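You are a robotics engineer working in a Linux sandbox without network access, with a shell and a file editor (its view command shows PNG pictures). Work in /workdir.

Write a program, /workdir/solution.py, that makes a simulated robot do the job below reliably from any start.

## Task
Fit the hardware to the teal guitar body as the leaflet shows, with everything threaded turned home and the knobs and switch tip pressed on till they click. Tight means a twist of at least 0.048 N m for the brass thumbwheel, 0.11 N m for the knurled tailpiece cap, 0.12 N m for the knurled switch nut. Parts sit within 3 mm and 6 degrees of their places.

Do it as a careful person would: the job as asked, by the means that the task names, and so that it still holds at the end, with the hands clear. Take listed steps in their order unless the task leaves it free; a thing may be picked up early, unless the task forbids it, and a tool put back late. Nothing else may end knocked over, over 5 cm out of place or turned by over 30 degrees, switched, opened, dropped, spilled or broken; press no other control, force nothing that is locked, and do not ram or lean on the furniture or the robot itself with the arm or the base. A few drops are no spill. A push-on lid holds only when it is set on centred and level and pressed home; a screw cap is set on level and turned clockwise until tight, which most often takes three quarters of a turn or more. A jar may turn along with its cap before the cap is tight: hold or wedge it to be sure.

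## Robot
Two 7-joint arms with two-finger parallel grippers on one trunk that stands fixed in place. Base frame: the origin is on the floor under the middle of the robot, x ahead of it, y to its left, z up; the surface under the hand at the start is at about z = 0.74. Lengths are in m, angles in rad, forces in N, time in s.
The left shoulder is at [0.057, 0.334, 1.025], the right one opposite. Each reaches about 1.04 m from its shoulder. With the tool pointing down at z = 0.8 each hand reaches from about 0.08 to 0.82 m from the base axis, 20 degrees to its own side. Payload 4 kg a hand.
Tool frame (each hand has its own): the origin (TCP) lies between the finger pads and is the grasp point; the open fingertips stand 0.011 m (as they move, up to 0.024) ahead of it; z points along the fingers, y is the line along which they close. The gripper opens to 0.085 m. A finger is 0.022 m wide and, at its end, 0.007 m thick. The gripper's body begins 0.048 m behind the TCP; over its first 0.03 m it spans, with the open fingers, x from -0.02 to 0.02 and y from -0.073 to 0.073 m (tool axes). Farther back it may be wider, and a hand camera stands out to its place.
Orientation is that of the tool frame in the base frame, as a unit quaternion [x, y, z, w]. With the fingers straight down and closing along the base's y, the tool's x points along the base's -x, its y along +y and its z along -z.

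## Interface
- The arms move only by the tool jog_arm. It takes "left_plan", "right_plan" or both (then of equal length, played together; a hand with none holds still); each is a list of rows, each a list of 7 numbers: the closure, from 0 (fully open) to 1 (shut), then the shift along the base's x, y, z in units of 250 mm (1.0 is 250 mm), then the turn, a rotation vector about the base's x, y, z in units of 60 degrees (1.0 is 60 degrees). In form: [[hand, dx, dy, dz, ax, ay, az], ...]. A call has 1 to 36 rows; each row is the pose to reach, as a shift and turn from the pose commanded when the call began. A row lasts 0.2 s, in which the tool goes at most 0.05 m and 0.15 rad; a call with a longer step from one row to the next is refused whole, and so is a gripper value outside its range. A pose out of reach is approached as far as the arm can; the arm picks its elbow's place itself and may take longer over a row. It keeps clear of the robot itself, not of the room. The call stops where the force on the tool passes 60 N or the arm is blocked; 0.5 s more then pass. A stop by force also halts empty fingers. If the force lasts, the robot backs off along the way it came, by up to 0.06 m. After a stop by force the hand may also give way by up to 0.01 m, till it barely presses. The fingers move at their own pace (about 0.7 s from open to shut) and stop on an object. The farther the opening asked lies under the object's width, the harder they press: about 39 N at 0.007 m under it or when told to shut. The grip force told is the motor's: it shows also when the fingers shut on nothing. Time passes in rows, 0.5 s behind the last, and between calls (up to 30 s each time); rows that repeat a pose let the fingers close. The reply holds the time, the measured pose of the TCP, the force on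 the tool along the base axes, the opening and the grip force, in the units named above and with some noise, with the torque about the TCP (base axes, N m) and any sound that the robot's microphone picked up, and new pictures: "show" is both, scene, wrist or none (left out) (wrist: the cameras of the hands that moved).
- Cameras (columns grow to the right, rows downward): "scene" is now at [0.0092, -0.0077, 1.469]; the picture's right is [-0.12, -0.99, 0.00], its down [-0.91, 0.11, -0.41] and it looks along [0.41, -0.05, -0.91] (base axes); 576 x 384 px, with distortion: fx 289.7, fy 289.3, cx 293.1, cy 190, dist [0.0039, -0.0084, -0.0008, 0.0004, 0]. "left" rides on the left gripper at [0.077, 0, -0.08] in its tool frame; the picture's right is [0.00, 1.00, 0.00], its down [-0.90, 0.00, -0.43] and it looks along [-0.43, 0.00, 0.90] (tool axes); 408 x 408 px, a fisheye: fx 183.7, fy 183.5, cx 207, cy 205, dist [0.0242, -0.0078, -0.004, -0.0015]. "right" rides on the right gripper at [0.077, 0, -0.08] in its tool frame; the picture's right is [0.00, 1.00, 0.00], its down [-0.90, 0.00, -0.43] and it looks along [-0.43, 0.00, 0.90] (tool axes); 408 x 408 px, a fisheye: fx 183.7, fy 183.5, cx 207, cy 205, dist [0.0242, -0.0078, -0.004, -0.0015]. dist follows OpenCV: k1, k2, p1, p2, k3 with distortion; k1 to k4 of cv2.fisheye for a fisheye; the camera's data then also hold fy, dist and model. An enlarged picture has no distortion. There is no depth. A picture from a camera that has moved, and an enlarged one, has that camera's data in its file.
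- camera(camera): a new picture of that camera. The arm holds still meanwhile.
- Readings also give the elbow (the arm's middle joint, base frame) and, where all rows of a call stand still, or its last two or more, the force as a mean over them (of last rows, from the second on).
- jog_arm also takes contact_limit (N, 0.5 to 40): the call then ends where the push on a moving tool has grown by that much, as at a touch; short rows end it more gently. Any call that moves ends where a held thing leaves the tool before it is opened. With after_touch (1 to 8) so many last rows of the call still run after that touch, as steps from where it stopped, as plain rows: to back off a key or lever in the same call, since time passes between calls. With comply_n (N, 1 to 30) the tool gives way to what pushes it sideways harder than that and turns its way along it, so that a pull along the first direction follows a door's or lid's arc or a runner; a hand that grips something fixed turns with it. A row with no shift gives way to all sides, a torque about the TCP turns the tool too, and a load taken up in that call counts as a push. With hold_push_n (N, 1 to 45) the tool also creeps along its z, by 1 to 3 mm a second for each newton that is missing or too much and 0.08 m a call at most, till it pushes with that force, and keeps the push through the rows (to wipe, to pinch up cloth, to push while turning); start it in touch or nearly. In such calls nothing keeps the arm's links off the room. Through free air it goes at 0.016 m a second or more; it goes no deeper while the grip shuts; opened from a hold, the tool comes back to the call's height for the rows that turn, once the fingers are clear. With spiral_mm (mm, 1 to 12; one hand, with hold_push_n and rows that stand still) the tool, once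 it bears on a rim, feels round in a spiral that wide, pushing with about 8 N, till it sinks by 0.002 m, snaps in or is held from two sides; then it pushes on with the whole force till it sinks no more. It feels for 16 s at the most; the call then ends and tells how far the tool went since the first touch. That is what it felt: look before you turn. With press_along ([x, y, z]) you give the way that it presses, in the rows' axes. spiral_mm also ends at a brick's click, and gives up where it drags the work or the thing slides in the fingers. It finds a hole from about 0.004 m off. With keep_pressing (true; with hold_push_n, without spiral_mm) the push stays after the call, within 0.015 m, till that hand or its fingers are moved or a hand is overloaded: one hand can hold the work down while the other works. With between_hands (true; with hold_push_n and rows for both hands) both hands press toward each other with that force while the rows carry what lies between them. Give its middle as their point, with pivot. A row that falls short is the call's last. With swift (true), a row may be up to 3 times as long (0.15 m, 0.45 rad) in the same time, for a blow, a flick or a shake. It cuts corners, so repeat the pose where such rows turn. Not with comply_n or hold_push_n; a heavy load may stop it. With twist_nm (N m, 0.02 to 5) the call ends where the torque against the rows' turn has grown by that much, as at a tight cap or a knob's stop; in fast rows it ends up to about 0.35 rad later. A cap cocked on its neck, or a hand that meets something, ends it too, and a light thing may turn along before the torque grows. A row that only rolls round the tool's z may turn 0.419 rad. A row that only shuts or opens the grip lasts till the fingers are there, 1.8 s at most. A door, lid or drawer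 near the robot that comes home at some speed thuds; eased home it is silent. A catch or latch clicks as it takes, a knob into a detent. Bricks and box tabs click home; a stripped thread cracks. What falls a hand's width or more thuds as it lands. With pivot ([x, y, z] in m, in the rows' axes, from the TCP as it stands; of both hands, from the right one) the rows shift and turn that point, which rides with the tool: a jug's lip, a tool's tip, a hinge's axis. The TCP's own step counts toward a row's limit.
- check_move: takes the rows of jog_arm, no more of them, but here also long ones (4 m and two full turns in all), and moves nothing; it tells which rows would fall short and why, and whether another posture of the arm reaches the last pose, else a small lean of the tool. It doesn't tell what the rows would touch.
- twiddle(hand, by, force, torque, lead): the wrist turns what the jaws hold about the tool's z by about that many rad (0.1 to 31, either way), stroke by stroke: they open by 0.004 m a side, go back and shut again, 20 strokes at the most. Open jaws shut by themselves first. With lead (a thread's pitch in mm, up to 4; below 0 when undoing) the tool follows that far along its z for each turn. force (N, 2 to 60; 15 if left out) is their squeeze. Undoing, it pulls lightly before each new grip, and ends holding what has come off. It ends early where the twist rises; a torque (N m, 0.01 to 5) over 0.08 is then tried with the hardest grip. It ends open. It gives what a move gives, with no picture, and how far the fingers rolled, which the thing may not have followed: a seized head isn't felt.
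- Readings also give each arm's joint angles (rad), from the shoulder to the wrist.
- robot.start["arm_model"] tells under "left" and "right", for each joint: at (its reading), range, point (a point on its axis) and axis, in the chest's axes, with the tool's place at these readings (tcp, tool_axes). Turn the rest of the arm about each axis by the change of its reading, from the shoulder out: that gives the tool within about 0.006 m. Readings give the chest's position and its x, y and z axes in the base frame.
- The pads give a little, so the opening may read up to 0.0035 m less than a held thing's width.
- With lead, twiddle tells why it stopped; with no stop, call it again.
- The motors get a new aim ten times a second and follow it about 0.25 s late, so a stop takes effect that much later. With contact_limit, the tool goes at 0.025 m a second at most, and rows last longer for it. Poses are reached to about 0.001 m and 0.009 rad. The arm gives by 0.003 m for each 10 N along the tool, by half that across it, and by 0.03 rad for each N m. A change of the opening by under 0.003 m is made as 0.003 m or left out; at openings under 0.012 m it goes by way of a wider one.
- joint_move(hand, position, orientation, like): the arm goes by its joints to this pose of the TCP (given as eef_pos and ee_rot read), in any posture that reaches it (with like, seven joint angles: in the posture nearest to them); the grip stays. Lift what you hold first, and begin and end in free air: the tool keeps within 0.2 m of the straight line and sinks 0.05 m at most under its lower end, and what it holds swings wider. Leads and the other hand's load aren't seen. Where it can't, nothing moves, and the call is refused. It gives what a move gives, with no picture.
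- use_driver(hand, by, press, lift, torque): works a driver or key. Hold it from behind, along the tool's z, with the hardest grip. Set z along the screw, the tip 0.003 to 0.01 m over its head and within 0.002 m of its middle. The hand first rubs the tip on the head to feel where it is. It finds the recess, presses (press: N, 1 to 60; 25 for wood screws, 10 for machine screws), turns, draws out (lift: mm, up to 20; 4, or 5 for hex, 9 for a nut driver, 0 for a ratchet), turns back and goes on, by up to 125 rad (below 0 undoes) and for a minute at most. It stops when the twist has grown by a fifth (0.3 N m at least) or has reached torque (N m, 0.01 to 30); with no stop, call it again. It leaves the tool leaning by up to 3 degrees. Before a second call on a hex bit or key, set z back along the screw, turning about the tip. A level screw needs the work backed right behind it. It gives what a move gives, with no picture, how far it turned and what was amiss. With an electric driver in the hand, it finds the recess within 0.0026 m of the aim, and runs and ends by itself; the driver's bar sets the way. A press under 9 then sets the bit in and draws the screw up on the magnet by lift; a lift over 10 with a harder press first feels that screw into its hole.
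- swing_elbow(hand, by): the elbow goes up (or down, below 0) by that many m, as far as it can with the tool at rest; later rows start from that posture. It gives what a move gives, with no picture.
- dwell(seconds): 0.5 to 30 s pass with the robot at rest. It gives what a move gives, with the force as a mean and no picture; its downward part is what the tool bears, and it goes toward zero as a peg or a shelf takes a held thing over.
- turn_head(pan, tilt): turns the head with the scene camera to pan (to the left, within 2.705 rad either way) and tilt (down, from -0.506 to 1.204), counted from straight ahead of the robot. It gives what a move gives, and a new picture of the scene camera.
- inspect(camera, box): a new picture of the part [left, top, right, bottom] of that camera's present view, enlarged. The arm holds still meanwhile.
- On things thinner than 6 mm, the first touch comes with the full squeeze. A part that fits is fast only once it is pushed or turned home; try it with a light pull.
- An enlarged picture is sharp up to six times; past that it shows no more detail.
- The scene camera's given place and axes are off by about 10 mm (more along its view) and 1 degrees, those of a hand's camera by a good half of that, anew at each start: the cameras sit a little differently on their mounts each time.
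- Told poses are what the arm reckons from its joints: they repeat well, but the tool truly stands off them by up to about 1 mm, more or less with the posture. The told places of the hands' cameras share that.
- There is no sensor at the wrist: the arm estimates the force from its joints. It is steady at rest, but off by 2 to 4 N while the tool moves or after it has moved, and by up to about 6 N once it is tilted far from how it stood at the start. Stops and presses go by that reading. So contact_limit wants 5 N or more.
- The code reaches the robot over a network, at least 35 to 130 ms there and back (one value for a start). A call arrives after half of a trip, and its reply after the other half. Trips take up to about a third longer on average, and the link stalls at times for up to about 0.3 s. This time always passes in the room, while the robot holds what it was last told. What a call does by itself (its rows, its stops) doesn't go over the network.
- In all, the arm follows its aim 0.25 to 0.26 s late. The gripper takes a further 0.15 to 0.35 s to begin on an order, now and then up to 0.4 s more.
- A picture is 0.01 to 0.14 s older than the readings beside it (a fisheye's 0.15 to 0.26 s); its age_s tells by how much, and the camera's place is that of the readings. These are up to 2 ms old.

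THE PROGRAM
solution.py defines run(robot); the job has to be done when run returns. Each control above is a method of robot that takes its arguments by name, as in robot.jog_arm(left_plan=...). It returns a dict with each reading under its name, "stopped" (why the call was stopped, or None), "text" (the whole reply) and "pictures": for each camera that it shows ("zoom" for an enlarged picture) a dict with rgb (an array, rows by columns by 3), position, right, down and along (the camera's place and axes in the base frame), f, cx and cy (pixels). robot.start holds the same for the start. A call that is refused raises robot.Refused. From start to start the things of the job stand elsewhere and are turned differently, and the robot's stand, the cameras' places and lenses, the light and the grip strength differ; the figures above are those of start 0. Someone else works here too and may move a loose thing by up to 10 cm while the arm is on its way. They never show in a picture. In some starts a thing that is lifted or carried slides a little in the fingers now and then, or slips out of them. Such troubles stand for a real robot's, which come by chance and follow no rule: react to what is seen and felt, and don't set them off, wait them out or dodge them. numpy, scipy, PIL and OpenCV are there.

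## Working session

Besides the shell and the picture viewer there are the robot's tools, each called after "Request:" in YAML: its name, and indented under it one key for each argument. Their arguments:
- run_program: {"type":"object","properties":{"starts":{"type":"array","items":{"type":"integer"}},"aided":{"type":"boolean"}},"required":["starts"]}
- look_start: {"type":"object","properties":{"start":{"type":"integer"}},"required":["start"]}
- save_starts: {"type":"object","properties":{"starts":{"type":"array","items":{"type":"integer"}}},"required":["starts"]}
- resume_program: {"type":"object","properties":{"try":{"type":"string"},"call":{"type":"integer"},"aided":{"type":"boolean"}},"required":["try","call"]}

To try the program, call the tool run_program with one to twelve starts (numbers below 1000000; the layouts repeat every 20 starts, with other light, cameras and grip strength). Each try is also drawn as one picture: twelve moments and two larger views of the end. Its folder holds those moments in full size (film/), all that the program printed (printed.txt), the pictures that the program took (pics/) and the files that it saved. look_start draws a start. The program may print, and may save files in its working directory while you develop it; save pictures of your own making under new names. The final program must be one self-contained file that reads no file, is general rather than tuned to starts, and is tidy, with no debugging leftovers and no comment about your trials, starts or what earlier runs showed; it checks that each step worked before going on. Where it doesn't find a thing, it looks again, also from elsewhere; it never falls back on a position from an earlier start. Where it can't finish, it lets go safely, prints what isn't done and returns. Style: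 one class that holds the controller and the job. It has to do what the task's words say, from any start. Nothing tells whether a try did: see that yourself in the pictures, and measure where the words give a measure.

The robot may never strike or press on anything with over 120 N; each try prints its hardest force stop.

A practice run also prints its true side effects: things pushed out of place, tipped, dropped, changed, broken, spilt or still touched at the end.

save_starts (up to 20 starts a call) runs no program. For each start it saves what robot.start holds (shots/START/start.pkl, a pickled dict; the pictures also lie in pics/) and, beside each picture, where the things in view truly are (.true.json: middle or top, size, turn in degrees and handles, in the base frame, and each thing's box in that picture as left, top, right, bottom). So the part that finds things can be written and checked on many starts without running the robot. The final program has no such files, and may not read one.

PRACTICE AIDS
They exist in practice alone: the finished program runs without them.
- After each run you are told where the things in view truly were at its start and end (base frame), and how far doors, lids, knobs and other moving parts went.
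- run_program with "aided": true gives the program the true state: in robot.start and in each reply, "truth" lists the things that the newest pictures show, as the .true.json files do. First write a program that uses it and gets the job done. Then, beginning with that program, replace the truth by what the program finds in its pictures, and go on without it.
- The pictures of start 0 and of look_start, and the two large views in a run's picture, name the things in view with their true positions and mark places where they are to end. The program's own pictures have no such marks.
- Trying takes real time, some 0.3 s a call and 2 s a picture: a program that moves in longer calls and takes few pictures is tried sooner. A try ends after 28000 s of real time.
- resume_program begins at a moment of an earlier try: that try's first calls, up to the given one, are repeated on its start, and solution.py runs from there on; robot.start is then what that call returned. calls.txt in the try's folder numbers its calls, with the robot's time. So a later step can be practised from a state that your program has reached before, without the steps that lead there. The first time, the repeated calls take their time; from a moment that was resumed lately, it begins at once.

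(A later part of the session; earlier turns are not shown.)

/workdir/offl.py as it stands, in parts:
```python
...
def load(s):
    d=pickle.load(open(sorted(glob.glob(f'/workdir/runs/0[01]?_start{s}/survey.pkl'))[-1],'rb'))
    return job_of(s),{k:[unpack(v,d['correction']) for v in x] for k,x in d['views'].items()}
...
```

Request:
run_program:
  starts: [0,1,2,7,8,15,16,18,4,9,11,12]

```text
start 0: the program ran to its end; ended at 171 s after 63 calls; force stops 0; side effects: none; picture: runs/017_start0/film.png
truly, at the start (base frame, m): teal guitar body middle [0.465, -0.015, 0.774], turned -90.0 degrees; grey foam pad middle [0.405, -0.308, 0.754], turned 0.0 degrees; silver neck pickup middle [0.486, -0.323, 0.762], turned 0.0 degrees; cream pickup ring middle [0.61, -0.304, 0.752], turned 163.0 degrees; grey foam pad middle [0.386, -0.475, 0.751], turned 126.0 degrees; black bridge pickup middle [0.483, -0.492, 0.754], turned 99.0 degrees; cream pickup ring middle [0.589, -0.452, 0.752], turned -140.0 degrees; saddle bridge middle [0.505, 0.36, 0.754], turned 0.0 degrees; tailpiece bar middle [0.607, 0.379, 0.755], turned 92.0 degrees; round jack plate middle [0.599, 0.271, 0.761], turned 66.0 degrees; cream switch washer middle [0.335, -0.29, 0.756], turned 180.0 degrees; brass thumbwheel middle [0.43, 0.405, 0.757], turned 180.0 degrees; knurled tailpiece cap middle [0.488, 0.234, 0.755], turned -131.0 degrees; brass thumbwheel middle [0.43, 0.355, 0.757], turned 180.0 degrees; knurled tailpiece cap middle [0.474, 0.301, 0.755], turned -26.0 degrees; black volume knob middle [0.556, 0.439, 0.753], turned -9.0 degrees
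truly, at the end (base frame, m): teal guitar body middle [0.465, -0.014, 0.774], turned -90.0 degrees; grey foam pad middle [0.405, -0.308, 0.754], turned 0.0 degrees; silver neck pickup middle [0.486, -0.323, 0.762], turned 0.0 degrees; cream pickup ring middle [0.61, -0.304, 0.752], turned 163.0 degrees; grey foam pad middle [0.386, -0.475, 0.751], turned 126.0 degrees; black bridge pickup middle [0.483, -0.492, 0.754], turned 99.0 degrees; cream pickup ring middle [0.589, -0.452, 0.752], turned -140.0 degrees; saddle bridge middle [0.505, 0.36, 0.754], turned 0.0 degrees; tailpiece bar middle [0.607, 0.379, 0.755], turned 92.0 degrees; round jack plate middle [0.599, 0.271, 0.761], turned 66.0 degrees; cream switch washer middle [0.335, -0.29, 0.756], turned 180.0 degrees; brass thumbwheel middle [0.502, 0.068, 0.79], turned 137.0 degrees; knurled tailpiece cap middle [0.488, 0.234, 0.755], turned -131.0 degrees; brass thumbwheel middle [0.43, 0.355, 0.757], turned 180.0 degrees; knurled tailpiece cap middle [0.474, 0.301, 0.755], turned -26.0 degrees; black volume knob middle [0.556, 0.439, 0.753], turned -9.0 degrees
Setback: the right arm fell 23 mm short.
Setback: the right arm fell 21 mm short.
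Setback: the right arm fell 19 mm short.
Setback: the right arm fell 18 mm short.
Setback: the right arm fell 18 mm short.
Setback: the right arm fell 17 mm short.
Not done: foam pad, foam pad, black pickup, silver pickup, pickup ring, pickup ring, thumbwheel, tailpiece, saddle bridge, tailpiece cap, tailpiece cap, jack plate, switch washer, switch nut, amber knob, amber knob, black knob, black knob, switch tip.

start 1: the program ran to its end; ended at 129 s after 89 calls; force stops 0; side effects: none; picture: runs/017_start1/film.png
truly, at the start (base frame, m): teal guitar body middle [0.465, 0.142, 0.774], turned -89.0 degrees; grey foam pad middle [0.405, -0.158, 0.754], turned 0.0 degrees; silver neck pickup middle [0.49, -0.158, 0.762], turned 0.0 degrees; cream pickup ring middle [0.578, -0.155, 0.752], turned 0.0 degrees; grey foam pad middle [0.343, -0.309, 0.754], turned 110.0 degrees; black bridge pickup middle [0.49, -0.262, 0.762], turned 0.0 degrees; cream pickup ring middle [0.577, -0.279, 0.752], turned 35.0 degrees; saddle bridge middle [0.505, 0.51, 0.754], turned 0.0 degrees; tailpiece bar middle [0.607, 0.487, 0.755], turned 177.0 degrees; round jack plate middle [0.683, 0.432, 0.753], turned 134.0 degrees; cream switch washer middle [0.335, -0.14, 0.756], turned -180.0 degrees; brass thumbwheel middle [0.43, 0.555, 0.757], turned 180.0 degrees; knurled tailpiece cap middle [0.405, 0.447, 0.755], turned -144.0 degrees; brass thumbwheel middle [0.43, 0.505, 0.757], turned -180.0 degrees; knurled tailpiece cap middle [0.48, 0.438, 0.755], turned 177.0 degrees; black volume knob middle [0.396, 0.577, 0.756], turned -2.0 degrees
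truly, at the end (base frame, m): teal guitar body middle [0.465, 0.142, 0.774], turned -89.0 degrees; silver neck pickup middle [0.49, -0.158, 0.762], turned 0.0 degrees; cream pickup ring middle [0.578, -0.155, 0.752], turned 0.0 degrees; grey foam pad middle [0.343, -0.309, 0.754], turned 110.0 degrees; black bridge pickup middle [0.464, 0.173, 0.784], turned -89.0 degrees; cream pickup ring middle [0.464, 0.173, 0.788], turned 91.0 degrees; saddle bridge middle [0.505, 0.51, 0.754], turned 0.0 degrees; tailpiece bar middle [0.607, 0.487, 0.755], turned 177.0 degrees; round jack plate middle [0.683, 0.432, 0.753], turned 134.0 degrees; cream switch washer middle [0.335, -0.14, 0.756], turned 180.0 degrees; brass thumbwheel middle [0.43, 0.555, 0.757], turned 180.0 degrees; knurled tailpiece cap middle [0.405, 0.447, 0.755], turned -144.0 degrees; brass thumbwheel middle [0.43, 0.505, 0.757], turned -180.0 degrees; knurled tailpiece cap middle [0.48, 0.438, 0.755], turned 177.0 degrees; black volume knob middle [0.396, 0.577, 0.756], turned -2.0 degrees; black volume knob middle [0.556, 0.48, 0.756], turned 72.0 degrees
Not done: foam pad, silver pickup, pickup ring, thumbwheel, thumbwheel, tailpiece, saddle bridge, tailpiece cap, tailpiece cap, jack plate, switch washer, switch nut, amber knob, amber knob, black knob, black knob, switch tip.

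start 2: the program ran to its end; ended at 283 s after 145 calls; force stops 0; side effects: none; picture: runs/017_start2/film.png
truly, at the start (base frame, m): teal guitar body middle [0.515, -0.015, 0.774], turned -90.0 degrees; grey foam pad middle [0.456, -0.309, 0.754], turned 2.0 degrees; silver neck pickup middle [0.541, -0.271, 0.762], turned 87.0 degrees; cream pickup ring middle [0.659, -0.312, 0.752], turned 170.0 degrees; grey foam pad middle [0.427, -0.407, 0.754], turned 166.0 degrees; black bridge pickup middle [0.58, -0.502, 0.754], turned 13.0 degrees; cream pickup ring middle [0.682, -0.459, 0.75], turned -87.0 degrees; saddle bridge middle [0.551, 0.359, 0.754], turned -3.0 degrees; tailpiece bar middle [0.637, 0.409, 0.755], turned -30.0 degrees; round jack plate middle [0.617, 0.254, 0.761], turned 65.0 degrees; cream switch washer middle [0.386, -0.294, 0.756], turned -178.0 degrees; brass thumbwheel middle [0.479, 0.408, 0.757], turned 177.0 degrees; knurled tailpiece cap middle [0.499, 0.306, 0.755], turned 132.0 degrees; brass thumbwheel middle [0.476, 0.358, 0.757], turned 177.0 degrees; knurled tailpiece cap middle [0.494, 0.225, 0.748], turned 176.0 degrees; black volume knob middle [0.428, 0.428, 0.756], turned -43.0 degrees
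truly, at the end (base frame, m): teal guitar body middle [0.517, -0.03, 0.774], turned -90.0 degrees; grey foam pad middle [0.456, -0.309, 0.754], turned 2.0 degrees; silver neck pickup middle [0.541, -0.271, 0.762], turned 87.0 degrees; cream pickup ring middle [0.659, -0.312, 0.752], turned 170.0 degrees; grey foam pad middle [0.427, -0.406, 0.754], turned 166.0 degrees; black bridge pickup middle [0.581, -0.504, 0.754], turned 13.0 degrees; cream pickup ring middle [0.682, -0.459, 0.75], turned -87.0 degrees; saddle bridge middle [0.551, 0.359, 0.754], turned -3.0 degrees; tailpiece bar middle [0.518, 0.1, 0.794], turned -90.0 degrees; round jack plate middle [0.617, 0.254, 0.761], turned 65.0 degrees; cream switch washer middle [0.386, -0.294, 0.756], turned -178.0 degrees; brass thumbwheel middle [0.479, 0.408, 0.757], turned 177.0 degrees; knurled tailpiece cap middle [0.499, 0.306, 0.755], turned 132.0 degrees; brass thumbwheel middle [0.476, 0.358, 0.757], turned 177.0 degrees; knurled tailpiece cap middle [0.558, 0.1, 0.808], turned 173.0 degrees; black volume knob middle [0.428, 0.428, 0.756], turned -43.0 degrees
Setback: the right arm was stopped: stopped in row 3 (right hand): the arm was blocked (hand on something outside); the commanded pose is now the measured one.
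Setback: the right arm was stopped: stopped in row 3 (right hand): the arm was blocked (hand on something outside); the commanded pose is now the measured one.
Setback: the right arm was stopped: stopped in row 3 (right hand): the arm was blocked; the commanded pose is now the measured one.
Setback: there was no room for the fingers at the tailpiece cap.
Not done: foam pad, foam pad, black pickup, silver pickup, pickup ring, pickup ring, thumbwheel, thumbwheel, saddle bridge, tailpiece cap, jack plate, switch washer, switch nut, amber knob, amber knob, black knob, black knob, switch tip.

start 7: the program ran to its end; ended at 122 s after 74 calls; force stops 0; side effects: none; picture: runs/017_start7/film.png
truly, at the start (base frame, m): teal guitar body middle [0.565, -0.015, 0.774], turned -90.0 degrees; grey foam pad middle [0.505, -0.308, 0.754], turned 0.0 degrees; silver neck pickup middle [0.59, -0.308, 0.762], turned 0.0 degrees; cream pickup ring middle [0.721, -0.29, 0.752], turned -55.0 degrees; grey foam pad middle [0.505, -0.462, 0.754], turned -159.0 degrees; black bridge pickup middle [0.602, -0.51, 0.754], turned -17.0 degrees; cream pickup ring middle [0.678, -0.415, 0.752], turned 0.0 degrees; saddle bridge middle [0.63, 0.426, 0.754], turned 11.0 degrees; tailpiece bar middle [0.753, 0.361, 0.749], turned 156.0 degrees; round jack plate middle [0.75, 0.237, 0.752], turned 144.0 degrees; cream switch washer middle [0.435, -0.29, 0.756], turned 180.0 degrees; brass thumbwheel middle [0.53, 0.405, 0.757], turned 180.0 degrees; knurled tailpiece cap middle [0.487, 0.289, 0.755], turned -126.0 degrees; brass thumbwheel middle [0.53, 0.355, 0.757], turned 180.0 degrees; black volume knob middle [0.439, 0.357, 0.756], turned -25.0 degrees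; black volume knob middle [0.45, 0.304, 0.756], turned 180.0 degrees
truly, at the end (base frame, m): teal guitar body middle [0.562, -0.027, 0.774], turned -90.0 degrees; grey foam pad middle [0.505, -0.308, 0.754], turned 0.0 degrees; silver neck pickup middle [0.59, -0.308, 0.762], turned 0.0 degrees; cream pickup ring middle [0.721, -0.29, 0.752], turned -55.0 degrees; grey foam pad middle [0.505, -0.462, 0.754], turned -159.0 degrees; black bridge pickup middle [0.602, -0.51, 0.754], turned -17.0 degrees; cream pickup ring middle [0.678, -0.415, 0.752], turned 0.0 degrees; saddle bridge middle [0.632, 0.428, 0.754], turned 13.0 degrees; tailpiece bar middle [0.753, 0.361, 0.749], turned 156.0 degrees; round jack plate middle [0.75, 0.237, 0.752], turned 144.0 degrees; cream switch washer middle [0.435, -0.29, 0.756], turned 180.0 degrees; brass thumbwheel middle [0.531, 0.405, 0.757], turned -180.0 degrees; knurled tailpiece cap middle [0.488, 0.289, 0.755], turned -125.0 degrees; brass thumbwheel middle [0.531, 0.355, 0.757], turned -180.0 degrees; knurled tailpiece cap middle [0.582, 0.277, 0.755], turned 130.0 degrees; black volume knob middle [0.44, 0.357, 0.756], turned -24.0 degrees
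Setback: there was no room for the fingers at the jack plate.
Setback: there was no room for the fingers at the jack plate.
Setback: there was no room for the fingers at the jack plate.
Setback: there was no room for the fingers at the tailpiece cap.
Not done: foam pad, foam pad, black pickup, silver pickup, pickup ring, pickup ring, thumbwheel, thumbwheel, tailpiece, saddle bridge, tailpiece cap, tailpiece cap, jack plate, switch washer, switch nut, amber knob, amber knob, black knob, black knob, switch tip.

start 8: the program ran to its end; ended at 143 s after 94 calls; force stops 0; side effects: none; picture: runs/017_start8/film.png
truly, at the start (base frame, m): teal guitar body middle [0.575, -0.013, 0.774], turned -92.0 degrees; grey foam pad middle [0.506, -0.292, 0.754], turned -103.0 degrees; silver neck pickup middle [0.59, -0.308, 0.762], turned 0.0 degrees; cream pickup ring middle [0.688, -0.301, 0.752], turned -143.0 degrees; grey foam pad middle [0.474, -0.437, 0.754], turned -173.0 degrees; black bridge pickup middle [0.547, -0.51, 0.754], turned -19.0 degrees; cream pickup ring middle [0.7, -0.436, 0.752], turned -45.0 degrees; saddle bridge middle [0.605, 0.36, 0.754], turned 0.0 degrees; tailpiece bar middle [0.74, 0.419, 0.75], turned 174.0 degrees; round jack plate middle [0.624, 0.278, 0.761], turned 5.0 degrees; cream switch washer middle [0.435, -0.29, 0.756], turned 180.0 degrees; brass thumbwheel middle [0.53, 0.405, 0.757], turned 180.0 degrees; knurled tailpiece cap middle [0.506, 0.289, 0.755], turned 44.0 degrees; brass thumbwheel middle [0.53, 0.355, 0.757], turned 180.0 degrees; knurled tailpiece cap middle [0.579, 0.282, 0.755], turned -154.0 degrees; black volume knob middle [0.485, 0.439, 0.753], turned -19.0 degrees
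truly, at the end (base frame, m): teal guitar body middle [0.575, -0.013, 0.774], turned -92.0 degrees; grey foam pad middle [0.506, -0.292, 0.754], turned -103.0 degrees; silver neck pickup middle [0.59, -0.308, 0.762], turned 0.0 degrees; cream pickup ring middle [0.688, -0.301, 0.752], turned -143.0 degrees; grey foam pad middle [0.474, -0.437, 0.754], turned -173.0 degrees; black bridge pickup middle [0.547, -0.51, 0.754], turned -19.0 degrees; cream pickup ring middle [0.7, -0.436, 0.752], turned -45.0 degrees; saddle bridge middle [0.605, 0.36, 0.754], turned 0.0 degrees; tailpiece bar middle [0.68, 0.331, 0.757], turned -5.0 degrees; round jack plate middle [0.624, 0.278, 0.761], turned 5.0 degrees; cream switch washer middle [0.435, -0.29, 0.756], turned 180.0 degrees; brass thumbwheel middle [0.53, 0.405, 0.757], turned 180.0 degrees; knurled tailpiece cap middle [0.506, 0.289, 0.755], turned 44.0 degrees; brass thumbwheel middle [0.53, 0.355, 0.757], turned 180.0 degrees; knurled tailpiece cap middle [0.579, 0.282, 0.755], turned -154.0 degrees; black volume knob middle [0.485, 0.439, 0.753], turned -19.0 degrees
Setback: the tailpiece wasn't made out in the fingers.
Setback: the tailpiece has moved.
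Not done: foam pad, foam pad, black pickup, silver pickup, pickup ring, pickup ring, thumbwheel, thumbwheel, tailpiece, saddle bridge, tailpiece cap, tailpiece cap, jack plate, switch washer, switch nut, amber knob, black knob, black knob, switch tip.

start 15: the program ran to its end; ended at 123 s after 71 calls; force stops 0; side effects: none; picture: runs/017_start15/film.png
truly, at the start (base frame, m): teal guitar body middle [0.451, 0.091, 0.774], turned -91.0 degrees; grey foam pad middle [0.437, -0.164, 0.754], turned 88.0 degrees; silver neck pickup middle [0.478, -0.221, 0.762], turned 82.0 degrees; cream pickup ring middle [0.578, -0.205, 0.752], turned 0.0 degrees; grey foam pad middle [0.405, -0.312, 0.754], turned 0.0 degrees; black bridge pickup middle [0.491, -0.289, 0.762], turned -105.0 degrees; cream pickup ring middle [0.605, -0.326, 0.752], turned 45.0 degrees; saddle bridge middle [0.53, 0.434, 0.754], turned -164.0 degrees; tailpiece bar middle [0.61, 0.515, 0.755], turned 149.0 degrees; round jack plate middle [0.677, 0.386, 0.753], turned -178.0 degrees; cream switch washer middle [0.335, -0.19, 0.756], turned 180.0 degrees; brass thumbwheel middle [0.43, 0.505, 0.757], turned 180.0 degrees; knurled tailpiece cap middle [0.385, 0.391, 0.755], turned -85.0 degrees; brass thumbwheel middle [0.43, 0.455, 0.757], turned 180.0 degrees; knurled tailpiece cap middle [0.512, 0.356, 0.755], turned -71.0 degrees; black volume knob middle [0.479, 0.537, 0.754], turned 20.0 degrees
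truly, at the end (base frame, m): teal guitar body middle [0.451, 0.091, 0.774], turned -91.0 degrees; grey foam pad middle [0.437, -0.164, 0.754], turned 88.0 degrees; silver neck pickup middle [0.478, -0.221, 0.762], turned 82.0 degrees; cream pickup ring middle [0.578, -0.205, 0.752], turned 0.0 degrees; grey foam pad middle [0.405, -0.312, 0.754], turned 0.0 degrees; black bridge pickup middle [0.491, -0.289, 0.762], turned -105.0 degrees; cream pickup ring middle [0.605, -0.326, 0.752], turned 45.0 degrees; saddle bridge middle [0.53, 0.434, 0.754], turned -164.0 degrees; tailpiece bar middle [0.61, 0.515, 0.755], turned 149.0 degrees; round jack plate middle [0.677, 0.386, 0.753], turned -178.0 degrees; cream switch washer middle [0.335, -0.19, 0.756], turned 180.0 degrees; brass thumbwheel middle [0.43, 0.505, 0.757], turned 180.0 degrees; knurled tailpiece cap middle [0.385, 0.391, 0.755], turned -85.0 degrees; brass thumbwheel middle [0.43, 0.455, 0.757], turned 180.0 degrees; knurled tailpiece cap middle [0.512, 0.356, 0.755], turned -71.0 degrees; black volume knob middle [0.479, 0.537, 0.754], turned 20.0 degrees
Setback: the right arm fell 46 mm short.
Setback: the right arm fell 43 mm short.
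Setback: the right arm fell 41 mm short.
Not done: foam pad, foam pad, black pickup, silver pickup, pickup ring, pickup ring, thumbwheel, thumbwheel, tailpiece, saddle bridge, tailpiece cap, tailpiece cap, jack plate, switch washer, switch nut, amber knob, amber knob, black knob, switch tip.

start 16: the program ran to its end; ended at 240 s after 119 calls; force stops 0; side effects: none; picture: runs/017_start16/film.png
truly, at the start (base frame, m): teal guitar body middle [0.565, 0.135, 0.774], turned -90.0 degrees; grey foam pad middle [0.519, -0.147, 0.754], turned 47.0 degrees; silver neck pickup middle [0.59, -0.158, 0.762], turned 0.0 degrees; cream pickup ring middle [0.678, -0.155, 0.752], turned 0.0 degrees; grey foam pad middle [0.426, -0.276, 0.754], turned -85.0 degrees; black bridge pickup middle [0.58, -0.297, 0.762], turned -2.0 degrees; cream pickup ring middle [0.712, -0.275, 0.752], turned -91.0 degrees; saddle bridge middle [0.628, 0.491, 0.754], turned 175.0 degrees; tailpiece bar middle [0.714, 0.529, 0.755], turned 88.0 degrees; round jack plate middle [0.64, 0.415, 0.761], turned -180.0 degrees; cream switch washer middle [0.435, -0.14, 0.756], turned 180.0 degrees; brass thumbwheel middle [0.53, 0.555, 0.757], turned -180.0 degrees; knurled tailpiece cap middle [0.552, 0.372, 0.748], turned -4.0 degrees; brass thumbwheel middle [0.53, 0.505, 0.757], turned 180.0 degrees; knurled tailpiece cap middle [0.497, 0.439, 0.755], turned -58.0 degrees; black volume knob middle [0.47, 0.575, 0.756], turned 100.0 degrees
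truly, at the end (base frame, m): teal guitar body middle [0.567, 0.124, 0.774], turned -90.0 degrees; grey foam pad middle [0.519, -0.147, 0.754], turned 47.0 degrees; silver neck pickup middle [0.59, -0.158, 0.762], turned 0.0 degrees; cream pickup ring middle [0.678, -0.155, 0.752], turned 0.0 degrees; grey foam pad middle [0.426, -0.276, 0.754], turned -85.0 degrees; black bridge pickup middle [0.58, -0.297, 0.762], turned -2.0 degrees; cream pickup ring middle [0.712, -0.275, 0.752], turned -91.0 degrees; saddle bridge middle [0.628, 0.491, 0.754], turned 175.0 degrees; tailpiece bar middle [0.565, 0.254, 0.794], turned 90.0 degrees; round jack plate middle [0.64, 0.415, 0.761], turned -180.0 degrees; cream switch washer middle [0.435, -0.14, 0.756], turned 180.0 degrees; brass thumbwheel middle [0.53, 0.555, 0.757], turned -180.0 degrees; knurled tailpiece cap middle [0.607, 0.254, 0.808], turned -116.0 degrees; brass thumbwheel middle [0.53, 0.505, 0.757], turned -180.0 degrees; knurled tailpiece cap middle [0.497, 0.439, 0.755], turned -58.0 degrees; black volume knob middle [0.47, 0.575, 0.756], turned 101.0 degrees
Setback: there was no room for the fingers at the tailpiece cap.
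Not done: foam pad, foam pad, black pickup, silver pickup, pickup ring, pickup ring, thumbwheel, thumbwheel, saddle bridge, tailpiece cap, jack plate, switch washer, switch nut, amber knob, amber knob, black knob, black knob, switch tip.

start 18: the program ran to its end; ended at 165 s after 110 calls; force stops 0; side effects: none; picture: runs/017_start18/film.png
truly, at the start (base frame, m): teal guitar body middle [0.441, -0.014, 0.774], turned -88.0 degrees; grey foam pad middle [0.413, -0.324, 0.754], turned 122.0 degrees; silver neck pickup middle [0.49, -0.308, 0.762], turned 0.0 degrees; cream pickup ring middle [0.578, -0.305, 0.752], turned 0.0 degrees; grey foam pad middle [0.392, -0.443, 0.754], turned -64.0 degrees; black bridge pickup middle [0.502, -0.43, 0.762], turned 8.0 degrees; cream pickup ring middle [0.605, -0.468, 0.75], turned 149.0 degrees; saddle bridge middle [0.505, 0.36, 0.754], turned 0.0 degrees; tailpiece bar middle [0.643, 0.402, 0.75], turned -2.0 degrees; round jack plate middle [0.713, 0.26, 0.753], turned 54.0 degrees; cream switch washer middle [0.335, -0.29, 0.756], turned 180.0 degrees; brass thumbwheel middle [0.43, 0.405, 0.757], turned 180.0 degrees; knurled tailpiece cap middle [0.464, 0.311, 0.755], turned -151.0 degrees; brass thumbwheel middle [0.43, 0.355, 0.757], turned 180.0 degrees; knurled tailpiece cap middle [0.383, 0.274, 0.755], turned 80.0 degrees; black volume knob middle [0.367, 0.364, 0.756], turned -85.0 degrees
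truly, at the end (base frame, m): teal guitar body middle [0.441, -0.014, 0.774], turned -88.0 degrees; grey foam pad middle [0.413, -0.324, 0.754], turned 122.0 degrees; silver neck pickup middle [0.49, -0.308, 0.762], turned 0.0 degrees; cream pickup ring middle [0.578, -0.305, 0.752], turned 0.0 degrees; grey foam pad middle [0.392, -0.443, 0.754], turned -64.0 degrees; black bridge pickup middle [0.502, -0.43, 0.762], turned 8.0 degrees; cream pickup ring middle [0.605, -0.468, 0.75], turned 149.0 degrees; saddle bridge middle [0.505, 0.36, 0.754], turned 0.0 degrees; tailpiece bar middle [0.436, 0.117, 0.794], turned 92.0 degrees; round jack plate middle [0.362, 0.157, 0.777], turned -76.0 degrees; cream switch washer middle [0.335, -0.29, 0.756], turned 180.0 degrees; brass thumbwheel middle [0.43, 0.405, 0.757], turned 180.0 degrees; knurled tailpiece cap middle [0.464, 0.311, 0.755], turned -151.0 degrees; brass thumbwheel middle [0.43, 0.355, 0.757], turned 180.0 degrees; knurled tailpiece cap middle [0.383, 0.274, 0.755], turned 80.0 degrees; black volume knob middle [0.335, 0.021, 0.795], turned -127.0 degrees
Not done: foam pad, foam pad, black pickup, silver pickup, pickup ring, pickup ring, thumbwheel, thumbwheel, saddle bridge, tailpiece cap, tailpiece cap, switch washer, switch nut, amber knob, amber knob, black knob, switch tip.

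start 4: the program ran to its end; ended at 199 s after 139 calls; force stops 0; side effects: none; picture: runs/017_start4/film.png
truly, at the start (base frame, m): teal guitar body middle [0.455, 0.076, 0.774], turned -89.0 degrees; grey foam pad middle [0.405, -0.208, 0.754], turned 0.0 degrees; silver neck pickup middle [0.49, -0.208, 0.762], turned 0.0 degrees; cream pickup ring middle [0.578, -0.205, 0.752], turned 0.0 degrees; grey foam pad middle [0.322, -0.373, 0.752], turned -22.0 degrees; black bridge pickup middle [0.498, -0.347, 0.762], turned -111.0 degrees; cream pickup ring middle [0.624, -0.316, 0.752], turned 17.0 degrees; saddle bridge middle [0.494, 0.475, 0.754], turned -30.0 degrees; tailpiece bar middle [0.597, 0.487, 0.755], turned -166.0 degrees; round jack plate middle [0.634, 0.353, 0.753], turned 74.0 degrees; cream switch washer middle [0.335, -0.19, 0.756], turned 180.0 degrees; brass thumbwheel middle [0.43, 0.505, 0.757], turned 180.0 degrees; knurled tailpiece cap middle [0.503, 0.316, 0.748], turned 8.0 degrees; brass thumbwheel middle [0.43, 0.455, 0.757], turned 180.0 degrees; knurled tailpiece cap middle [0.39, 0.373, 0.755], turned -36.0 degrees; black volume knob middle [0.35, 0.508, 0.756], turned 180.0 degrees
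truly, at the end (base frame, m): teal guitar body middle [0.455, 0.076, 0.774], turned -89.0 degrees; grey foam pad middle [0.456, 0.02, 0.764], turned -89.0 degrees; silver neck pickup middle [0.456, 0.02, 0.784], turned -89.0 degrees; cream pickup ring middle [0.456, 0.02, 0.788], turned -89.0 degrees; grey foam pad middle [0.323, -0.375, 0.752], turned -22.0 degrees; black bridge pickup middle [0.498, -0.348, 0.762], turned -111.0 degrees; cream pickup ring middle [0.624, -0.317, 0.752], turned 17.0 degrees; saddle bridge middle [0.495, 0.475, 0.754], turned -30.0 degrees; tailpiece bar middle [0.597, 0.487, 0.755], turned -166.0 degrees; round jack plate middle [0.634, 0.353, 0.753], turned 74.0 degrees; cream switch washer middle [0.335, -0.192, 0.756], turned -180.0 degrees; brass thumbwheel middle [0.43, 0.505, 0.757], turned 180.0 degrees; knurled tailpiece cap middle [0.463, 0.377, 0.755], turned -14.0 degrees; brass thumbwheel middle [0.43, 0.455, 0.757], turned 180.0 degrees; knurled tailpiece cap middle [0.39, 0.373, 0.755], turned -36.0 degrees; black volume knob middle [0.35, 0.508, 0.756], turned 180.0 degrees
Setback: the foam pad can't go on as it is held.
Not done: foam pad, black pickup, pickup ring, thumbwheel, thumbwheel, tailpiece, saddle bridge, tailpiece cap, tailpiece cap, jack plate, switch washer, switch nut, amber knob, amber knob, black knob, black knob, switch tip.

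start 9: the program ran to its end; ended at 190 s after 130 calls; force stops 0; side effects: none; picture: runs/017_start9/film.png
truly, at the start (base frame, m): teal guitar body middle [0.509, 0.129, 0.774], turned -89.0 degrees; grey foam pad middle [0.456, -0.147, 0.754], turned -67.0 degrees; silver neck pickup middle [0.54, -0.158, 0.762], turned 0.0 degrees; cream pickup ring middle [0.628, -0.155, 0.752], turned 0.0 degrees; grey foam pad middle [0.461, -0.323, 0.751], turned -65.0 degrees; black bridge pickup middle [0.55, -0.295, 0.762], turned 148.0 degrees; cream pickup ring middle [0.653, -0.294, 0.752], turned 36.0 degrees; saddle bridge middle [0.555, 0.51, 0.754], turned 0.0 degrees; tailpiece bar middle [0.663, 0.533, 0.755], turned 146.0 degrees; round jack plate middle [0.738, 0.437, 0.753], turned -177.0 degrees; cream switch washer middle [0.385, -0.14, 0.756], turned 180.0 degrees; brass thumbwheel middle [0.48, 0.555, 0.757], turned 180.0 degrees; knurled tailpiece cap middle [0.536, 0.444, 0.755], turned -105.0 degrees; brass thumbwheel middle [0.48, 0.505, 0.757], turned -180.0 degrees; knurled tailpiece cap middle [0.38, 0.369, 0.748], turned 172.0 degrees; black volume knob middle [0.588, 0.53, 0.756], turned 177.0 degrees
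truly, at the end (base frame, m): teal guitar body middle [0.509, 0.129, 0.774], turned -89.0 degrees; grey foam pad middle [0.456, -0.147, 0.754], turned -67.0 degrees; silver neck pickup middle [0.54, -0.158, 0.762], turned 0.0 degrees; cream pickup ring middle [0.628, -0.155, 0.752], turned 0.0 degrees; grey foam pad middle [0.461, -0.323, 0.751], turned -65.0 degrees; black bridge pickup middle [0.55, -0.295, 0.762], turned 148.0 degrees; cream pickup ring middle [0.653, -0.294, 0.752], turned 36.0 degrees; saddle bridge middle [0.555, 0.51, 0.754], turned 0.0 degrees; tailpiece bar middle [0.663, 0.533, 0.755], turned 146.0 degrees; round jack plate middle [0.738, 0.437, 0.753], turned -177.0 degrees; cream switch washer middle [0.385, -0.14, 0.756], turned 180.0 degrees; brass thumbwheel middle [0.48, 0.555, 0.757], turned 180.0 degrees; knurled tailpiece cap middle [0.536, 0.444, 0.755], turned -105.0 degrees; brass thumbwheel middle [0.48, 0.505, 0.757], turned 180.0 degrees; knurled tailpiece cap middle [0.611, 0.429, 0.755], turned 108.0 degrees; black volume knob middle [0.585, 0.526, 0.756], turned 176.0 degrees
Not done: foam pad, foam pad, black pickup, silver pickup, pickup ring, pickup ring, thumbwheel, thumbwheel, tailpiece, saddle bridge, tailpiece cap, tailpiece cap, jack plate, switch washer, switch nut, black knob, switch tip.

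start 11: the program ran to its end; ended at 240 s after 126 calls; force stops 0; side effects: none; picture: runs/017_start11/film.png
truly, at the start (base frame, m): teal guitar body middle [0.597, 0.083, 0.774], turned -93.0 degrees; grey foam pad middle [0.555, -0.208, 0.754], turned 0.0 degrees; silver neck pickup middle [0.619, -0.208, 0.762], turned -28.0 degrees; cream pickup ring middle [0.728, -0.205, 0.752], turned 0.0 degrees; grey foam pad middle [0.555, -0.312, 0.754], turned 0.0 degrees; black bridge pickup middle [0.613, -0.371, 0.76], turned 165.0 degrees; cream pickup ring middle [0.771, -0.32, 0.752], turned 75.0 degrees; saddle bridge middle [0.65, 0.447, 0.754], turned -90.0 degrees; tailpiece bar middle [0.741, 0.539, 0.754], turned 149.0 degrees; round jack plate middle [0.727, 0.348, 0.761], turned 128.0 degrees; cream switch washer middle [0.485, -0.19, 0.756], turned 180.0 degrees; brass thumbwheel middle [0.58, 0.505, 0.757], turned 180.0 degrees; knurled tailpiece cap middle [0.623, 0.352, 0.755], turned -155.0 degrees; brass thumbwheel middle [0.58, 0.455, 0.757], turned 180.0 degrees; knurled tailpiece cap middle [0.533, 0.423, 0.755], turned -87.0 degrees; black volume knob middle [0.624, 0.52, 0.756], turned -41.0 degrees
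truly, at the end (base frame, m): teal guitar body middle [0.598, 0.083, 0.774], turned -93.0 degrees; grey foam pad middle [0.555, -0.208, 0.754], turned 0.0 degrees; silver neck pickup middle [0.619, -0.208, 0.762], turned -28.0 degrees; cream pickup ring middle [0.728, -0.205, 0.752], turned 0.0 degrees; grey foam pad middle [0.555, -0.312, 0.754], turned 0.0 degrees; black bridge pickup middle [0.613, -0.371, 0.76], turned 165.0 degrees; cream pickup ring middle [0.771, -0.32, 0.752], turned 75.0 degrees; saddle bridge middle [0.65, 0.447, 0.754], turned -90.0 degrees; tailpiece bar middle [0.741, 0.539, 0.754], turned 149.0 degrees; round jack plate middle [0.727, 0.348, 0.761], turned 128.0 degrees; cream switch washer middle [0.485, -0.19, 0.756], turned 180.0 degrees; brass thumbwheel middle [0.58, 0.505, 0.757], turned 180.0 degrees; knurled tailpiece cap middle [0.623, 0.352, 0.755], turned -155.0 degrees; brass thumbwheel middle [0.639, 0.163, 0.79], turned 149.0 degrees; knurled tailpiece cap middle [0.533, 0.423, 0.755], turned -87.0 degrees; black volume knob middle [0.624, 0.52, 0.756], turned -41.0 degrees
Not done: foam pad, foam pad, black pickup, silver pickup, pickup ring, pickup ring, thumbwheel, tailpiece, saddle bridge, tailpiece cap, tailpiece cap, jack plate, switch washer, switch nut, black knob, black knob, switch tip.

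start 12: the program ran to its end; ended at 174 s after 124 calls; force stops 0; side effects: none; picture: runs/017_start12/film.png
truly, at the start (base frame, m): teal guitar body middle [0.583, 0.037, 0.774], turned -92.0 degrees; grey foam pad middle [0.545, -0.267, 0.754], turned 23.0 degrees; silver neck pickup middle [0.64, -0.258, 0.762], turned 0.0 degrees; cream pickup ring middle [0.79, -0.271, 0.75], turned -73.0 degrees; grey foam pad middle [0.521, -0.356, 0.754], turned 72.0 degrees; black bridge pickup middle [0.603, -0.456, 0.754], turned -68.0 degrees; cream pickup ring middle [0.779, -0.373, 0.751], turned 142.0 degrees; saddle bridge middle [0.655, 0.41, 0.754], turned 0.0 degrees; tailpiece bar middle [0.735, 0.455, 0.755], turned 153.0 degrees; round jack plate middle [0.846, 0.329, 0.753], turned -176.0 degrees; cream switch washer middle [0.485, -0.24, 0.756], turned 180.0 degrees; brass thumbwheel middle [0.58, 0.455, 0.757], turned 180.0 degrees; knurled tailpiece cap middle [0.606, 0.355, 0.755], turned -112.0 degrees; brass thumbwheel middle [0.58, 0.405, 0.757], turned 180.0 degrees; knurled tailpiece cap middle [0.615, 0.288, 0.755], turned 66.0 degrees; black volume knob middle [0.5, 0.458, 0.756], turned 180.0 degrees
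truly, at the end (base frame, m): teal guitar body middle [0.583, 0.037, 0.774], turned -92.0 degrees; grey foam pad middle [0.545, -0.267, 0.754], turned 23.0 degrees; silver neck pickup middle [0.64, -0.258, 0.762], turned 0.0 degrees; cream pickup ring middle [0.583, 0.067, 0.788], turned -92.0 degrees; grey foam pad middle [0.585, 0.067, 0.764], turned 90.0 degrees; black bridge pickup middle [0.584, 0.067, 0.784], turned -92.0 degrees; cream pickup ring middle [0.779, -0.373, 0.751], turned 142.0 degrees; saddle bridge middle [0.655, 0.41, 0.754], turned 0.0 degrees; tailpiece bar middle [0.735, 0.455, 0.755], turned 153.0 degrees; round jack plate middle [0.516, 0.214, 0.777], turned 137.0 degrees; cream switch washer middle [0.485, -0.24, 0.756], turned -180.0 degrees; brass thumbwheel middle [0.58, 0.455, 0.757], turned 180.0 degrees; knurled tailpiece cap middle [0.606, 0.355, 0.755], turned -112.0 degrees; brass thumbwheel middle [0.58, 0.405, 0.757], turned 180.0 degrees; knurled tailpiece cap middle [0.615, 0.288, 0.755], turned 66.0 degrees; black volume knob middle [0.5, 0.458, 0.756], turned 180.0 degrees
Not done: foam pad, silver pickup, pickup ring, thumbwheel, thumbwheel, tailpiece, saddle bridge, tailpiece cap, tailpiece cap, switch washer, switch nut, amber knob, amber knob, black knob, black knob, switch tip.
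```

```bash
cd /workdir; for s in 0 2 15; do echo "--- $s"; grep -v -e "->" runs/017_start$s/log.txt | cut -c1-250 | head -50; done
```

```text
--- 0
[12s 14r #4] ===== 6
[19s 24r #10] examined thumbwheel [429.59 405.64 756.38] [-0.15 -0.11  0.12] tilt 0.00 fit 0.90 colour 0.00
[23s 30r #13] hover [ 0.02  0.03 -0.06] fit 0.91 0.96 yaw, tip -0.00 [-0. -0. -0.] cost 0.57 (27.6, 17.6) True depth 5.50
[26s 33r #15] gripped 17.30 39.10 short 0.54 [ 0.37 -0.23 -0.44 -0.11  0.   -0.08]
[33s 47r #22] target [0.3  0.95 0.05] 0.05 fit 0.88
[36s 53r #25] in hand [-0.08 -0.   -0.27] [ 0.01 -0.79 -0.  ] 0.93 | slid [ 0.18 -0.02 -0.62] [ 0.05 -0.56 -0.  ] 0.93 w 17.30
[36s 53r #25] target [-0.02 -0.01 -0.01] 0.00 fit 0.87
[38s 55r #26] over entry [ -0.26  -0.71 -15.87  -0.02   0.33  -0.29] yaw -0.78
[41s 60r #27] lowered 0 foot 6.16 wanted 6.70 [-0.04  0.25] [0.2, 1.0, 2.0] 17.30
[57s 80r #33] strokes None [ 0.33  0.55 -0.16] 0.96 [-1.4, 0.2, -0.5]
[68s 96r #34] strokes None [0.43 0.25 0.94] 1.08 [-0.8, 0.0, 0.3]
[80s 111r #35] strokes None [0.83 0.15 0.14] 1.08 [-1.7, 2.1, -1.2]
[91s 128r #36] strokes None [ 0.33 -0.45  0.34] 1.08 [-1.4, 0.1, 0.5]
[102s 144r #37] strokes None [-0.07 -0.05  0.74] 1.07 [-1.1, 1.6, 0.9]
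[113s 159r #38]     twiddle ['fingers rolled: 0.017', 'strokes: 2', 'stopped: the twist at the wrist rose to the torque asked for']
[126s 174r #39]     twiddle ['fingers rolled: 0.035', 'strokes: 2', 'stopped: the twist at the wrist rose to the torque asked for']
[130s 178r #43] checked [0.09 0.62 0.43] 0.25 fit 0.82 colour 0.18
[130s 178r #43] ===== 13
[137s 186r #45] SETBACK the right arm fell 23 mm short 
[142s 191r #48] SETBACK the right arm fell 21 mm short 
[148s 195r #51] SETBACK the right arm fell 19 mm short 
[151s 199r #53] ===== 14
[154s 202r #54] SETBACK the right arm fell 18 mm short 
[159s 207r #57] SETBACK the right arm fell 18 mm short 
[165s 212r #60] SETBACK the right arm fell 17 mm short 
--- 2
[12s 11r #4] ===== 19
[20s 21r #10] examined switch tip [ 370.97 -473.72  743.34] [ 1.53  0.33 -1.71] tilt 90.00 fit 0.92 colour 0.00
[24s 27r #13] hover [ 0.18 -0.01  0.35] fit 0.89 0.94 yaw, tip -1.57 [0.   0.21 0.  ] cost 23.75 (20, 10) False depth 6.43
[26s 30r #15] gripped 9.20 38.80 short -0.23 [ 0.34  0.13  0.11 -0.01  0.23 -0.03]
[28s 32r #16] setting down switch tip lean 68.18 tilt 10.05 fall 0.00 yaw, tip 1.83 [-0.   -1.19  0.  ] [ 537.82 -378.28  773.13] cost 2.76
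[38s 51r #19] touched down 13.33 [-0.689, 1.391, -0.407, 0.965, 2.731, -1.674, -0.742] 9.20
[40s 54r #21]     jog_arm ['stops so far: 1', 'stopped in row 4 (right hand): the arm was blocked; the commanded pose is now the measured one']
[42s 55r #22]     jog_arm ['hardest press of base, trunk or arm so far: 32 N', 'stops so far: 2', 'stopped in row 3 (right hand): the arm was blocked (hand on something outside); the commanded pose is now the measured one']
[42s 55r #22] SETBACK the right arm was stopped: stopped in row 3 (right hand): the arm was blocked (hand on something outside); the commanded pose is now the measured one 
[45s 58r #24]     jog_arm ['hardest press of base, trunk or arm so far: 32 N', 'stops so far: 2']
[46s 60r #25]     jog_arm ['hardest press of base, trunk or arm so far: 32 N', 'stops so far: 3', 'stopped in row 4 (right hand): the arm was blocked (hand on something outside); the commanded pose is now the measured one']
[47s 61r #26]     jog_arm ['hardest press of base, trunk or arm so far: 32 N', 'stops so far: 4', 'stopped in row 3 (right hand): the arm was blocked (hand on something outside); the commanded pose is now the measured one']
[47s 61r #26] SETBACK the right arm was stopped: stopped in row 3 (right hand): the arm was blocked (hand on something outside); the commanded pose is now the measured one 
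[50s 65r #28]     jog_arm ['hardest press of base, trunk or arm so far: 32 N', 'stops so far: 4']
[52s 67r #29]     jog_arm ['hardest press of base, trunk or arm so far: 32 N', 'stops so far: 5', 'stopped in row 3 (right hand): the arm was blocked; the commanded pose is now the measured one']
[52s 67r #29] SETBACK the right arm was stopped: stopped in row 3 (right hand): the arm was blocked; the commanded pose is now the measured one 
[55s 70r #31]     jog_arm ['hardest press of base, trunk or arm so far: 32 N', 'stops so far: 5']
[55s 70r #31] ===== cap
[62s 77r #32]     jog_arm ['hardest press of base, trunk or arm so far: 32 N', 'stops so far: 5']
[67s 83r #33]     jog_arm ['hardest press of base, trunk or arm so far: 32 N', 'stops so far: 5']
[69s 88r #36]     jog_arm ['hardest press of base, trunk or arm so far: 32 N', 'stops so far: 5']
[70s 90r #38] examined tailpiece cap [494.   224.84 746.22] [-0.28  0.75  0.02] tilt 90.00 fit 0.78 colour 0.00
[75s 96r #39]     jog_arm ['hardest press of base, trunk or arm so far: 32 N', 'stops so far: 5']
[77s 98r #40]     jog_arm ['hardest press of base, trunk or arm so far: 32 N', 'stops so far: 5']
[79s 101r #41]     jog_arm ['hardest press of base, trunk or arm so far: 32 N', 'stops so far: 5']
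[79s 101r #41] nudged [0.2, 6.2, 3.2] 18
[80s 102r #42]     jog_arm ['hardest press of base, trunk or arm so far: 32 N', 'stops so far: 5']
[85s 106r #43]     jog_arm ['hardest press of base, trunk or arm so far: 32 N', 'stops so far: 5']
[88s 111r #46]     jog_arm ['hardest press of base, trunk or arm so far: 32 N', 'stops so far: 5']
[91s 116r #50]     jog_arm ['hardest press of base, trunk or arm so far: 32 N', 'stops so far: 5']
[92s 119r #53] body refound [516.42 -28.88 782.48  -0.     0.     0.  ] 0.79
[92s 120r #53] SETBACK there was no room for the fingers at the tailpiece cap 
[96s 123r #55]     jog_arm ['hardest press of base, trunk or arm so far: 32 N', 'stops so far: 5']
[100s 127r #56]     jog_arm ['hardest press of base, trunk or arm so far: 32 N', 'stops so far: 5']
[103s 130r #59]     jog_arm ['hardest press of base, trunk or arm so far: 32 N', 'stops so far: 5']
[104s 133r #61] examined tailpiece cap [493.99 224.77 745.9 ] [-0.01 -0.08 -0.32] tilt 90.00 fit 0.80 colour 0.00
[107s 135r #62]     jog_arm ['hardest press of base, trunk or arm so far: 32 N', 'stops so far: 5']
[108s 138r #64] hover [-0.29  0.07  0.54] fit 0.80 0.87 yaw, tip -1.62 [-0.  0.  0.] cost 19.35 (25.7, 15.7) False depth 12.70
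[110s 139r #65]     jog_arm ['hardest press of base, trunk or arm so far: 32 N', 'stops so far: 5']
[111s 140r #66]     jog_arm ['hardest press of base, trunk or arm so far: 32 N', 'stops so far: 5']
[111s 140r #66] gripped 16.00 38.40 short 0.42 [-0.51  0.2  -0.01  0.01  0.16  0.01]
[112s 142r #67]     jog_arm ['hardest press of base, trunk or arm so far: 32 N', 'stops so far: 5']
[112s 142r #67] setting down tailpiece cap lean 68.18 tilt 21.98 fall 0.00 yaw, tip -2.36 [ 0.   -1.19  0.  ] [452.39 287.34 770.17] cost 4.79
[116s 147r #68]     jog_arm ['hardest press of base, trunk or arm so far: 32 N', 'stops so far: 5']
[119s 153r #69]     jog_arm ['hardest press of base, trunk or arm so far: 32 N', 'stops so far: 5']
[119s 153r #69] touched down 1.82 [-0.649, 1.602, -1.068, 1.054, 0.304, 1.758, 2.157] 16.00
[120s 155r #70]     jog_arm ['hardest press of base, trunk or arm so far: 32 N', 'stops so far: 5']
[121s 156r #71]     jog_arm ['hardest press of base, trunk or arm so far: 32 N', 'stops so far: 5']
[128s 161r #72]     jog_arm ['hardest press of base, trunk or arm so far: 32 N', 'stops so far: 5']
[130s 164r #75]     jog_arm ['hardest press of base, trunk or arm so far: 32 N', 'stops so far: 5']
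--- 15
[12s 11r #4] ===== knob
[21s 24r #10] examined black knob [528.1  547.86 751.03] [-0.16 -0.05  0.77] tilt 90.00 fit 0.81 colour 0.00
[25s 28r #13] hover [ 0.11  0.12 -0.9 ] fit 0.82 0.82 yaw, tip 1.71 [-0.  0.  0.] cost 14.63 (33.5, 23.5) False depth 19.80
[29s 32r #15] gripped 23.20 38.70 short 0.04 [-0.14  0.19 -0.14 -0.16 -0.01 -0.02]
[30s 33r #16] setting down black knob lean 68.18 tilt 21.81 fall 0.00 yaw, tip -1.83 [-0.   -1.19 -0.  ] [363.58 484.55 767.84] cost 5.74
[41s 49r #19] touched down 2.12 [-1.374, 1.789, -1.421, 1.258, 0.614, 1.801, 1.894] 23.20
[54s 68r #27] examined black knob [360.86 473.75 755.59] [1.27 3.98 0.49] tilt 0.00 fit 0.94 colour 0.00
[54s 68r #27] ===== 17
[61s 79r #33] examined black knob [360.9  473.67 754.94] [ 0.04 -0.08 -0.65] tilt 0.00 fit 0.94 colour 0.00
[66s 87r #36] hover [-0.04 -0.02  0.43] fit 0.91 0.86 yaw, tip 0.01 [0. 0. 0.] cost 1.88 (33.5, 23.5) True depth 13.60
[69s 90r #38] gripped 23.50 38.60 short -0.77 [ 0.63 -0.01  0.56  0.12  0.    0.08]
[77s 104r #45] target [-1.44  1.13  0.17] 0.30 fit 0.90
[80s 110r #48] in hand [-0.08 -0.   -0.19] [0.01 0.21 0.  ] 0.91 | slid [-0.06 -0.01 -0.22] [0.09 0.21 0.  ] 0.90 w 23.50
[80s 110r #48] target [-0.11 -0.02  0.07] 0.15 fit 0.95
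[82s 112r #49] over entry [ -0.5   -0.54 -14.21   0.16   0.26  -0.02] yaw -0.81
[84s 117r #50] lowered 0 foot 3.61 wanted 4.30 [0.18 0.5 ] [-0.3, 0.4, -0.3] 23.50
[92s 125r #55] touched top -0.13
[93s 128r #56]     jog_arm ['heard: snap']
[93s 128r #56] pressed -1.83 [-6.7, 1.0, 24.3] 1 None
[98s 134r #60] checked [ 0.13  0.06 -0.62] 0.21 fit 0.91 colour 0.00
[98s 134r #60] ===== 19
[105s 142r #62] SETBACK the right arm fell 46 mm short 
[111s 149r #65] SETBACK the right arm fell 43 mm short 
[117s 154r #68] SETBACK the right arm fell 41 mm short 
```

```bash
cd /workdir; ls runs/017_start0 runs/017_start0/film; sed -n 28,50p runs/017_start0/calls.txt | cut -c1-220; python3 -c "
import pickle,pprint
s=pickle.load(open('shots/0/start.pkl','rb')); pprint.pprint(s['arm_model'],width=200,compact=True)"
```

```text
runs/017_start0:
000_examine.jpg
000_examine.pkl
001_hover.jpg
001_hover.pkl
002_target.jpg
002_target.pkl
003_held.jpg
003_held.pkl
004_target.jpg
004_target.pkl
005_check.jpg
005_check.pkl
calls.txt
film
film.png
log.txt
pics
printed.txt
solution.py

runs/017_start0/film:
00_0s.png
01_12s.png
02_23s.png
03_35s.png
04_47s.png
05_68s.png
06_80s.png
07_102s.png
08_126s.png
09_140s.png
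10_159s.png
11_171s.png
28 42.0 s jog_arm
29 43.4 s jog_arm
30 44.7 s jog_arm
31 45.7 s jog_arm
32 46.5 s jog_arm
33 57.3 s jog_arm
34 68.2 s jog_arm
35 79.7 s jog_arm
36 90.9 s jog_arm
37 102.1 s jog_arm
38 113.4 s twiddle
39 125.5 s twiddle
40 127.1 s jog_arm
41 128.6 s jog_arm
42 129.7 s dwell
43 129.8 s inspect
44 133.1 s jog_arm
45 137.1 s jog_arm
46 139.2 s dwell
47 140.4 s jog_arm
48 142.4 s jog_arm
49 144.5 s dwell
50 145.8 s jog_arm
{'left': {'at': [-0.66061, 0.45029, -1.18403, 1.48528, 0.41626, 1.48318, 2.61695],
          'axis': [[0.0, 0.0, -1.0], [-0.6135, 0.7897, 0.0], [0.3437, 0.267, 0.9003], [0.4269, 0.8095, -0.4031], [0.8627, -0.4982, -0.0867], [0.5001, 0.866, -0.0003], [0.0006, -0.0007, -1.0]],
          'point': [[0.06, 0.33, -0.1284], [0.0567, 0.3342, 0.0], [0.1251, 0.3955, 0.1894], [0.1947, 0.4465, 0.3814], [0.3718, 0.3375, 0.3659], [0.4631, 0.2846, 0.3567], [0.4631, 0.2843, 0.1893]],
          'range': [[-3.05433, 3.05433], [-2.19911, 2.19911], [-3.05433, 3.05433], [0.03491, 2.53073], [-3.05433, 3.05433], [-2.04204, 2.04204], [-3.05433, 3.05433]],
          'slides': [False, False, False, False, False, False, False],
          'tcp': [0.4632, 0.2842, 0.0472],
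          'tool_axes': [[-1.0, -0.001, -0.0006], [-0.001, 1.0, -0.0007], [0.0006, -0.0007, -1.0]]},
 'right': {'at': [-0.16179, 0.57648, -0.82816, 1.41721, 0.42586, 1.33291, 2.45638],
           'axis': [[0.0, 0.0, 1.0], [0.161, 0.987, 0.0], [-0.538, 0.0878, -0.8384], [-0.5007, 0.7668, 0.4016], [-0.7525, -0.6149, 0.236], [-0.6327, 0.7744, 0.0001], [0.0003, 0.0001, 1.0]],
           'point': [[0.06, -0.33, -0.1284], [0.0591, -0.3353, 0.0], [0.1713, -0.3601, 0.1764], [0.2813, -0.3736, 0.3553], [0.4349, -0.2406, 0.3087], [0.5145, -0.1753, 0.2837],
                     [0.5144, -0.1752, 0.1162]],
           'range': [[-3.05433, 3.05433], [-2.19911, 2.19911], [-3.05433, 3.05433], [0.03491, 2.53073], [-3.05433, 3.05433], [-2.04204, 2.04204], [-3.05433, 3.05433]],
           'slides': [False, False, False, False, False, False, False],
           'tcp': [0.5143, -0.1752, -0.0258],
           'tool_axes': [[-1.0, 0.0002, 0.0003], [0.0002, 1.0, -0.0001], [-0.0003, -0.0001, -1.0]]}}
```

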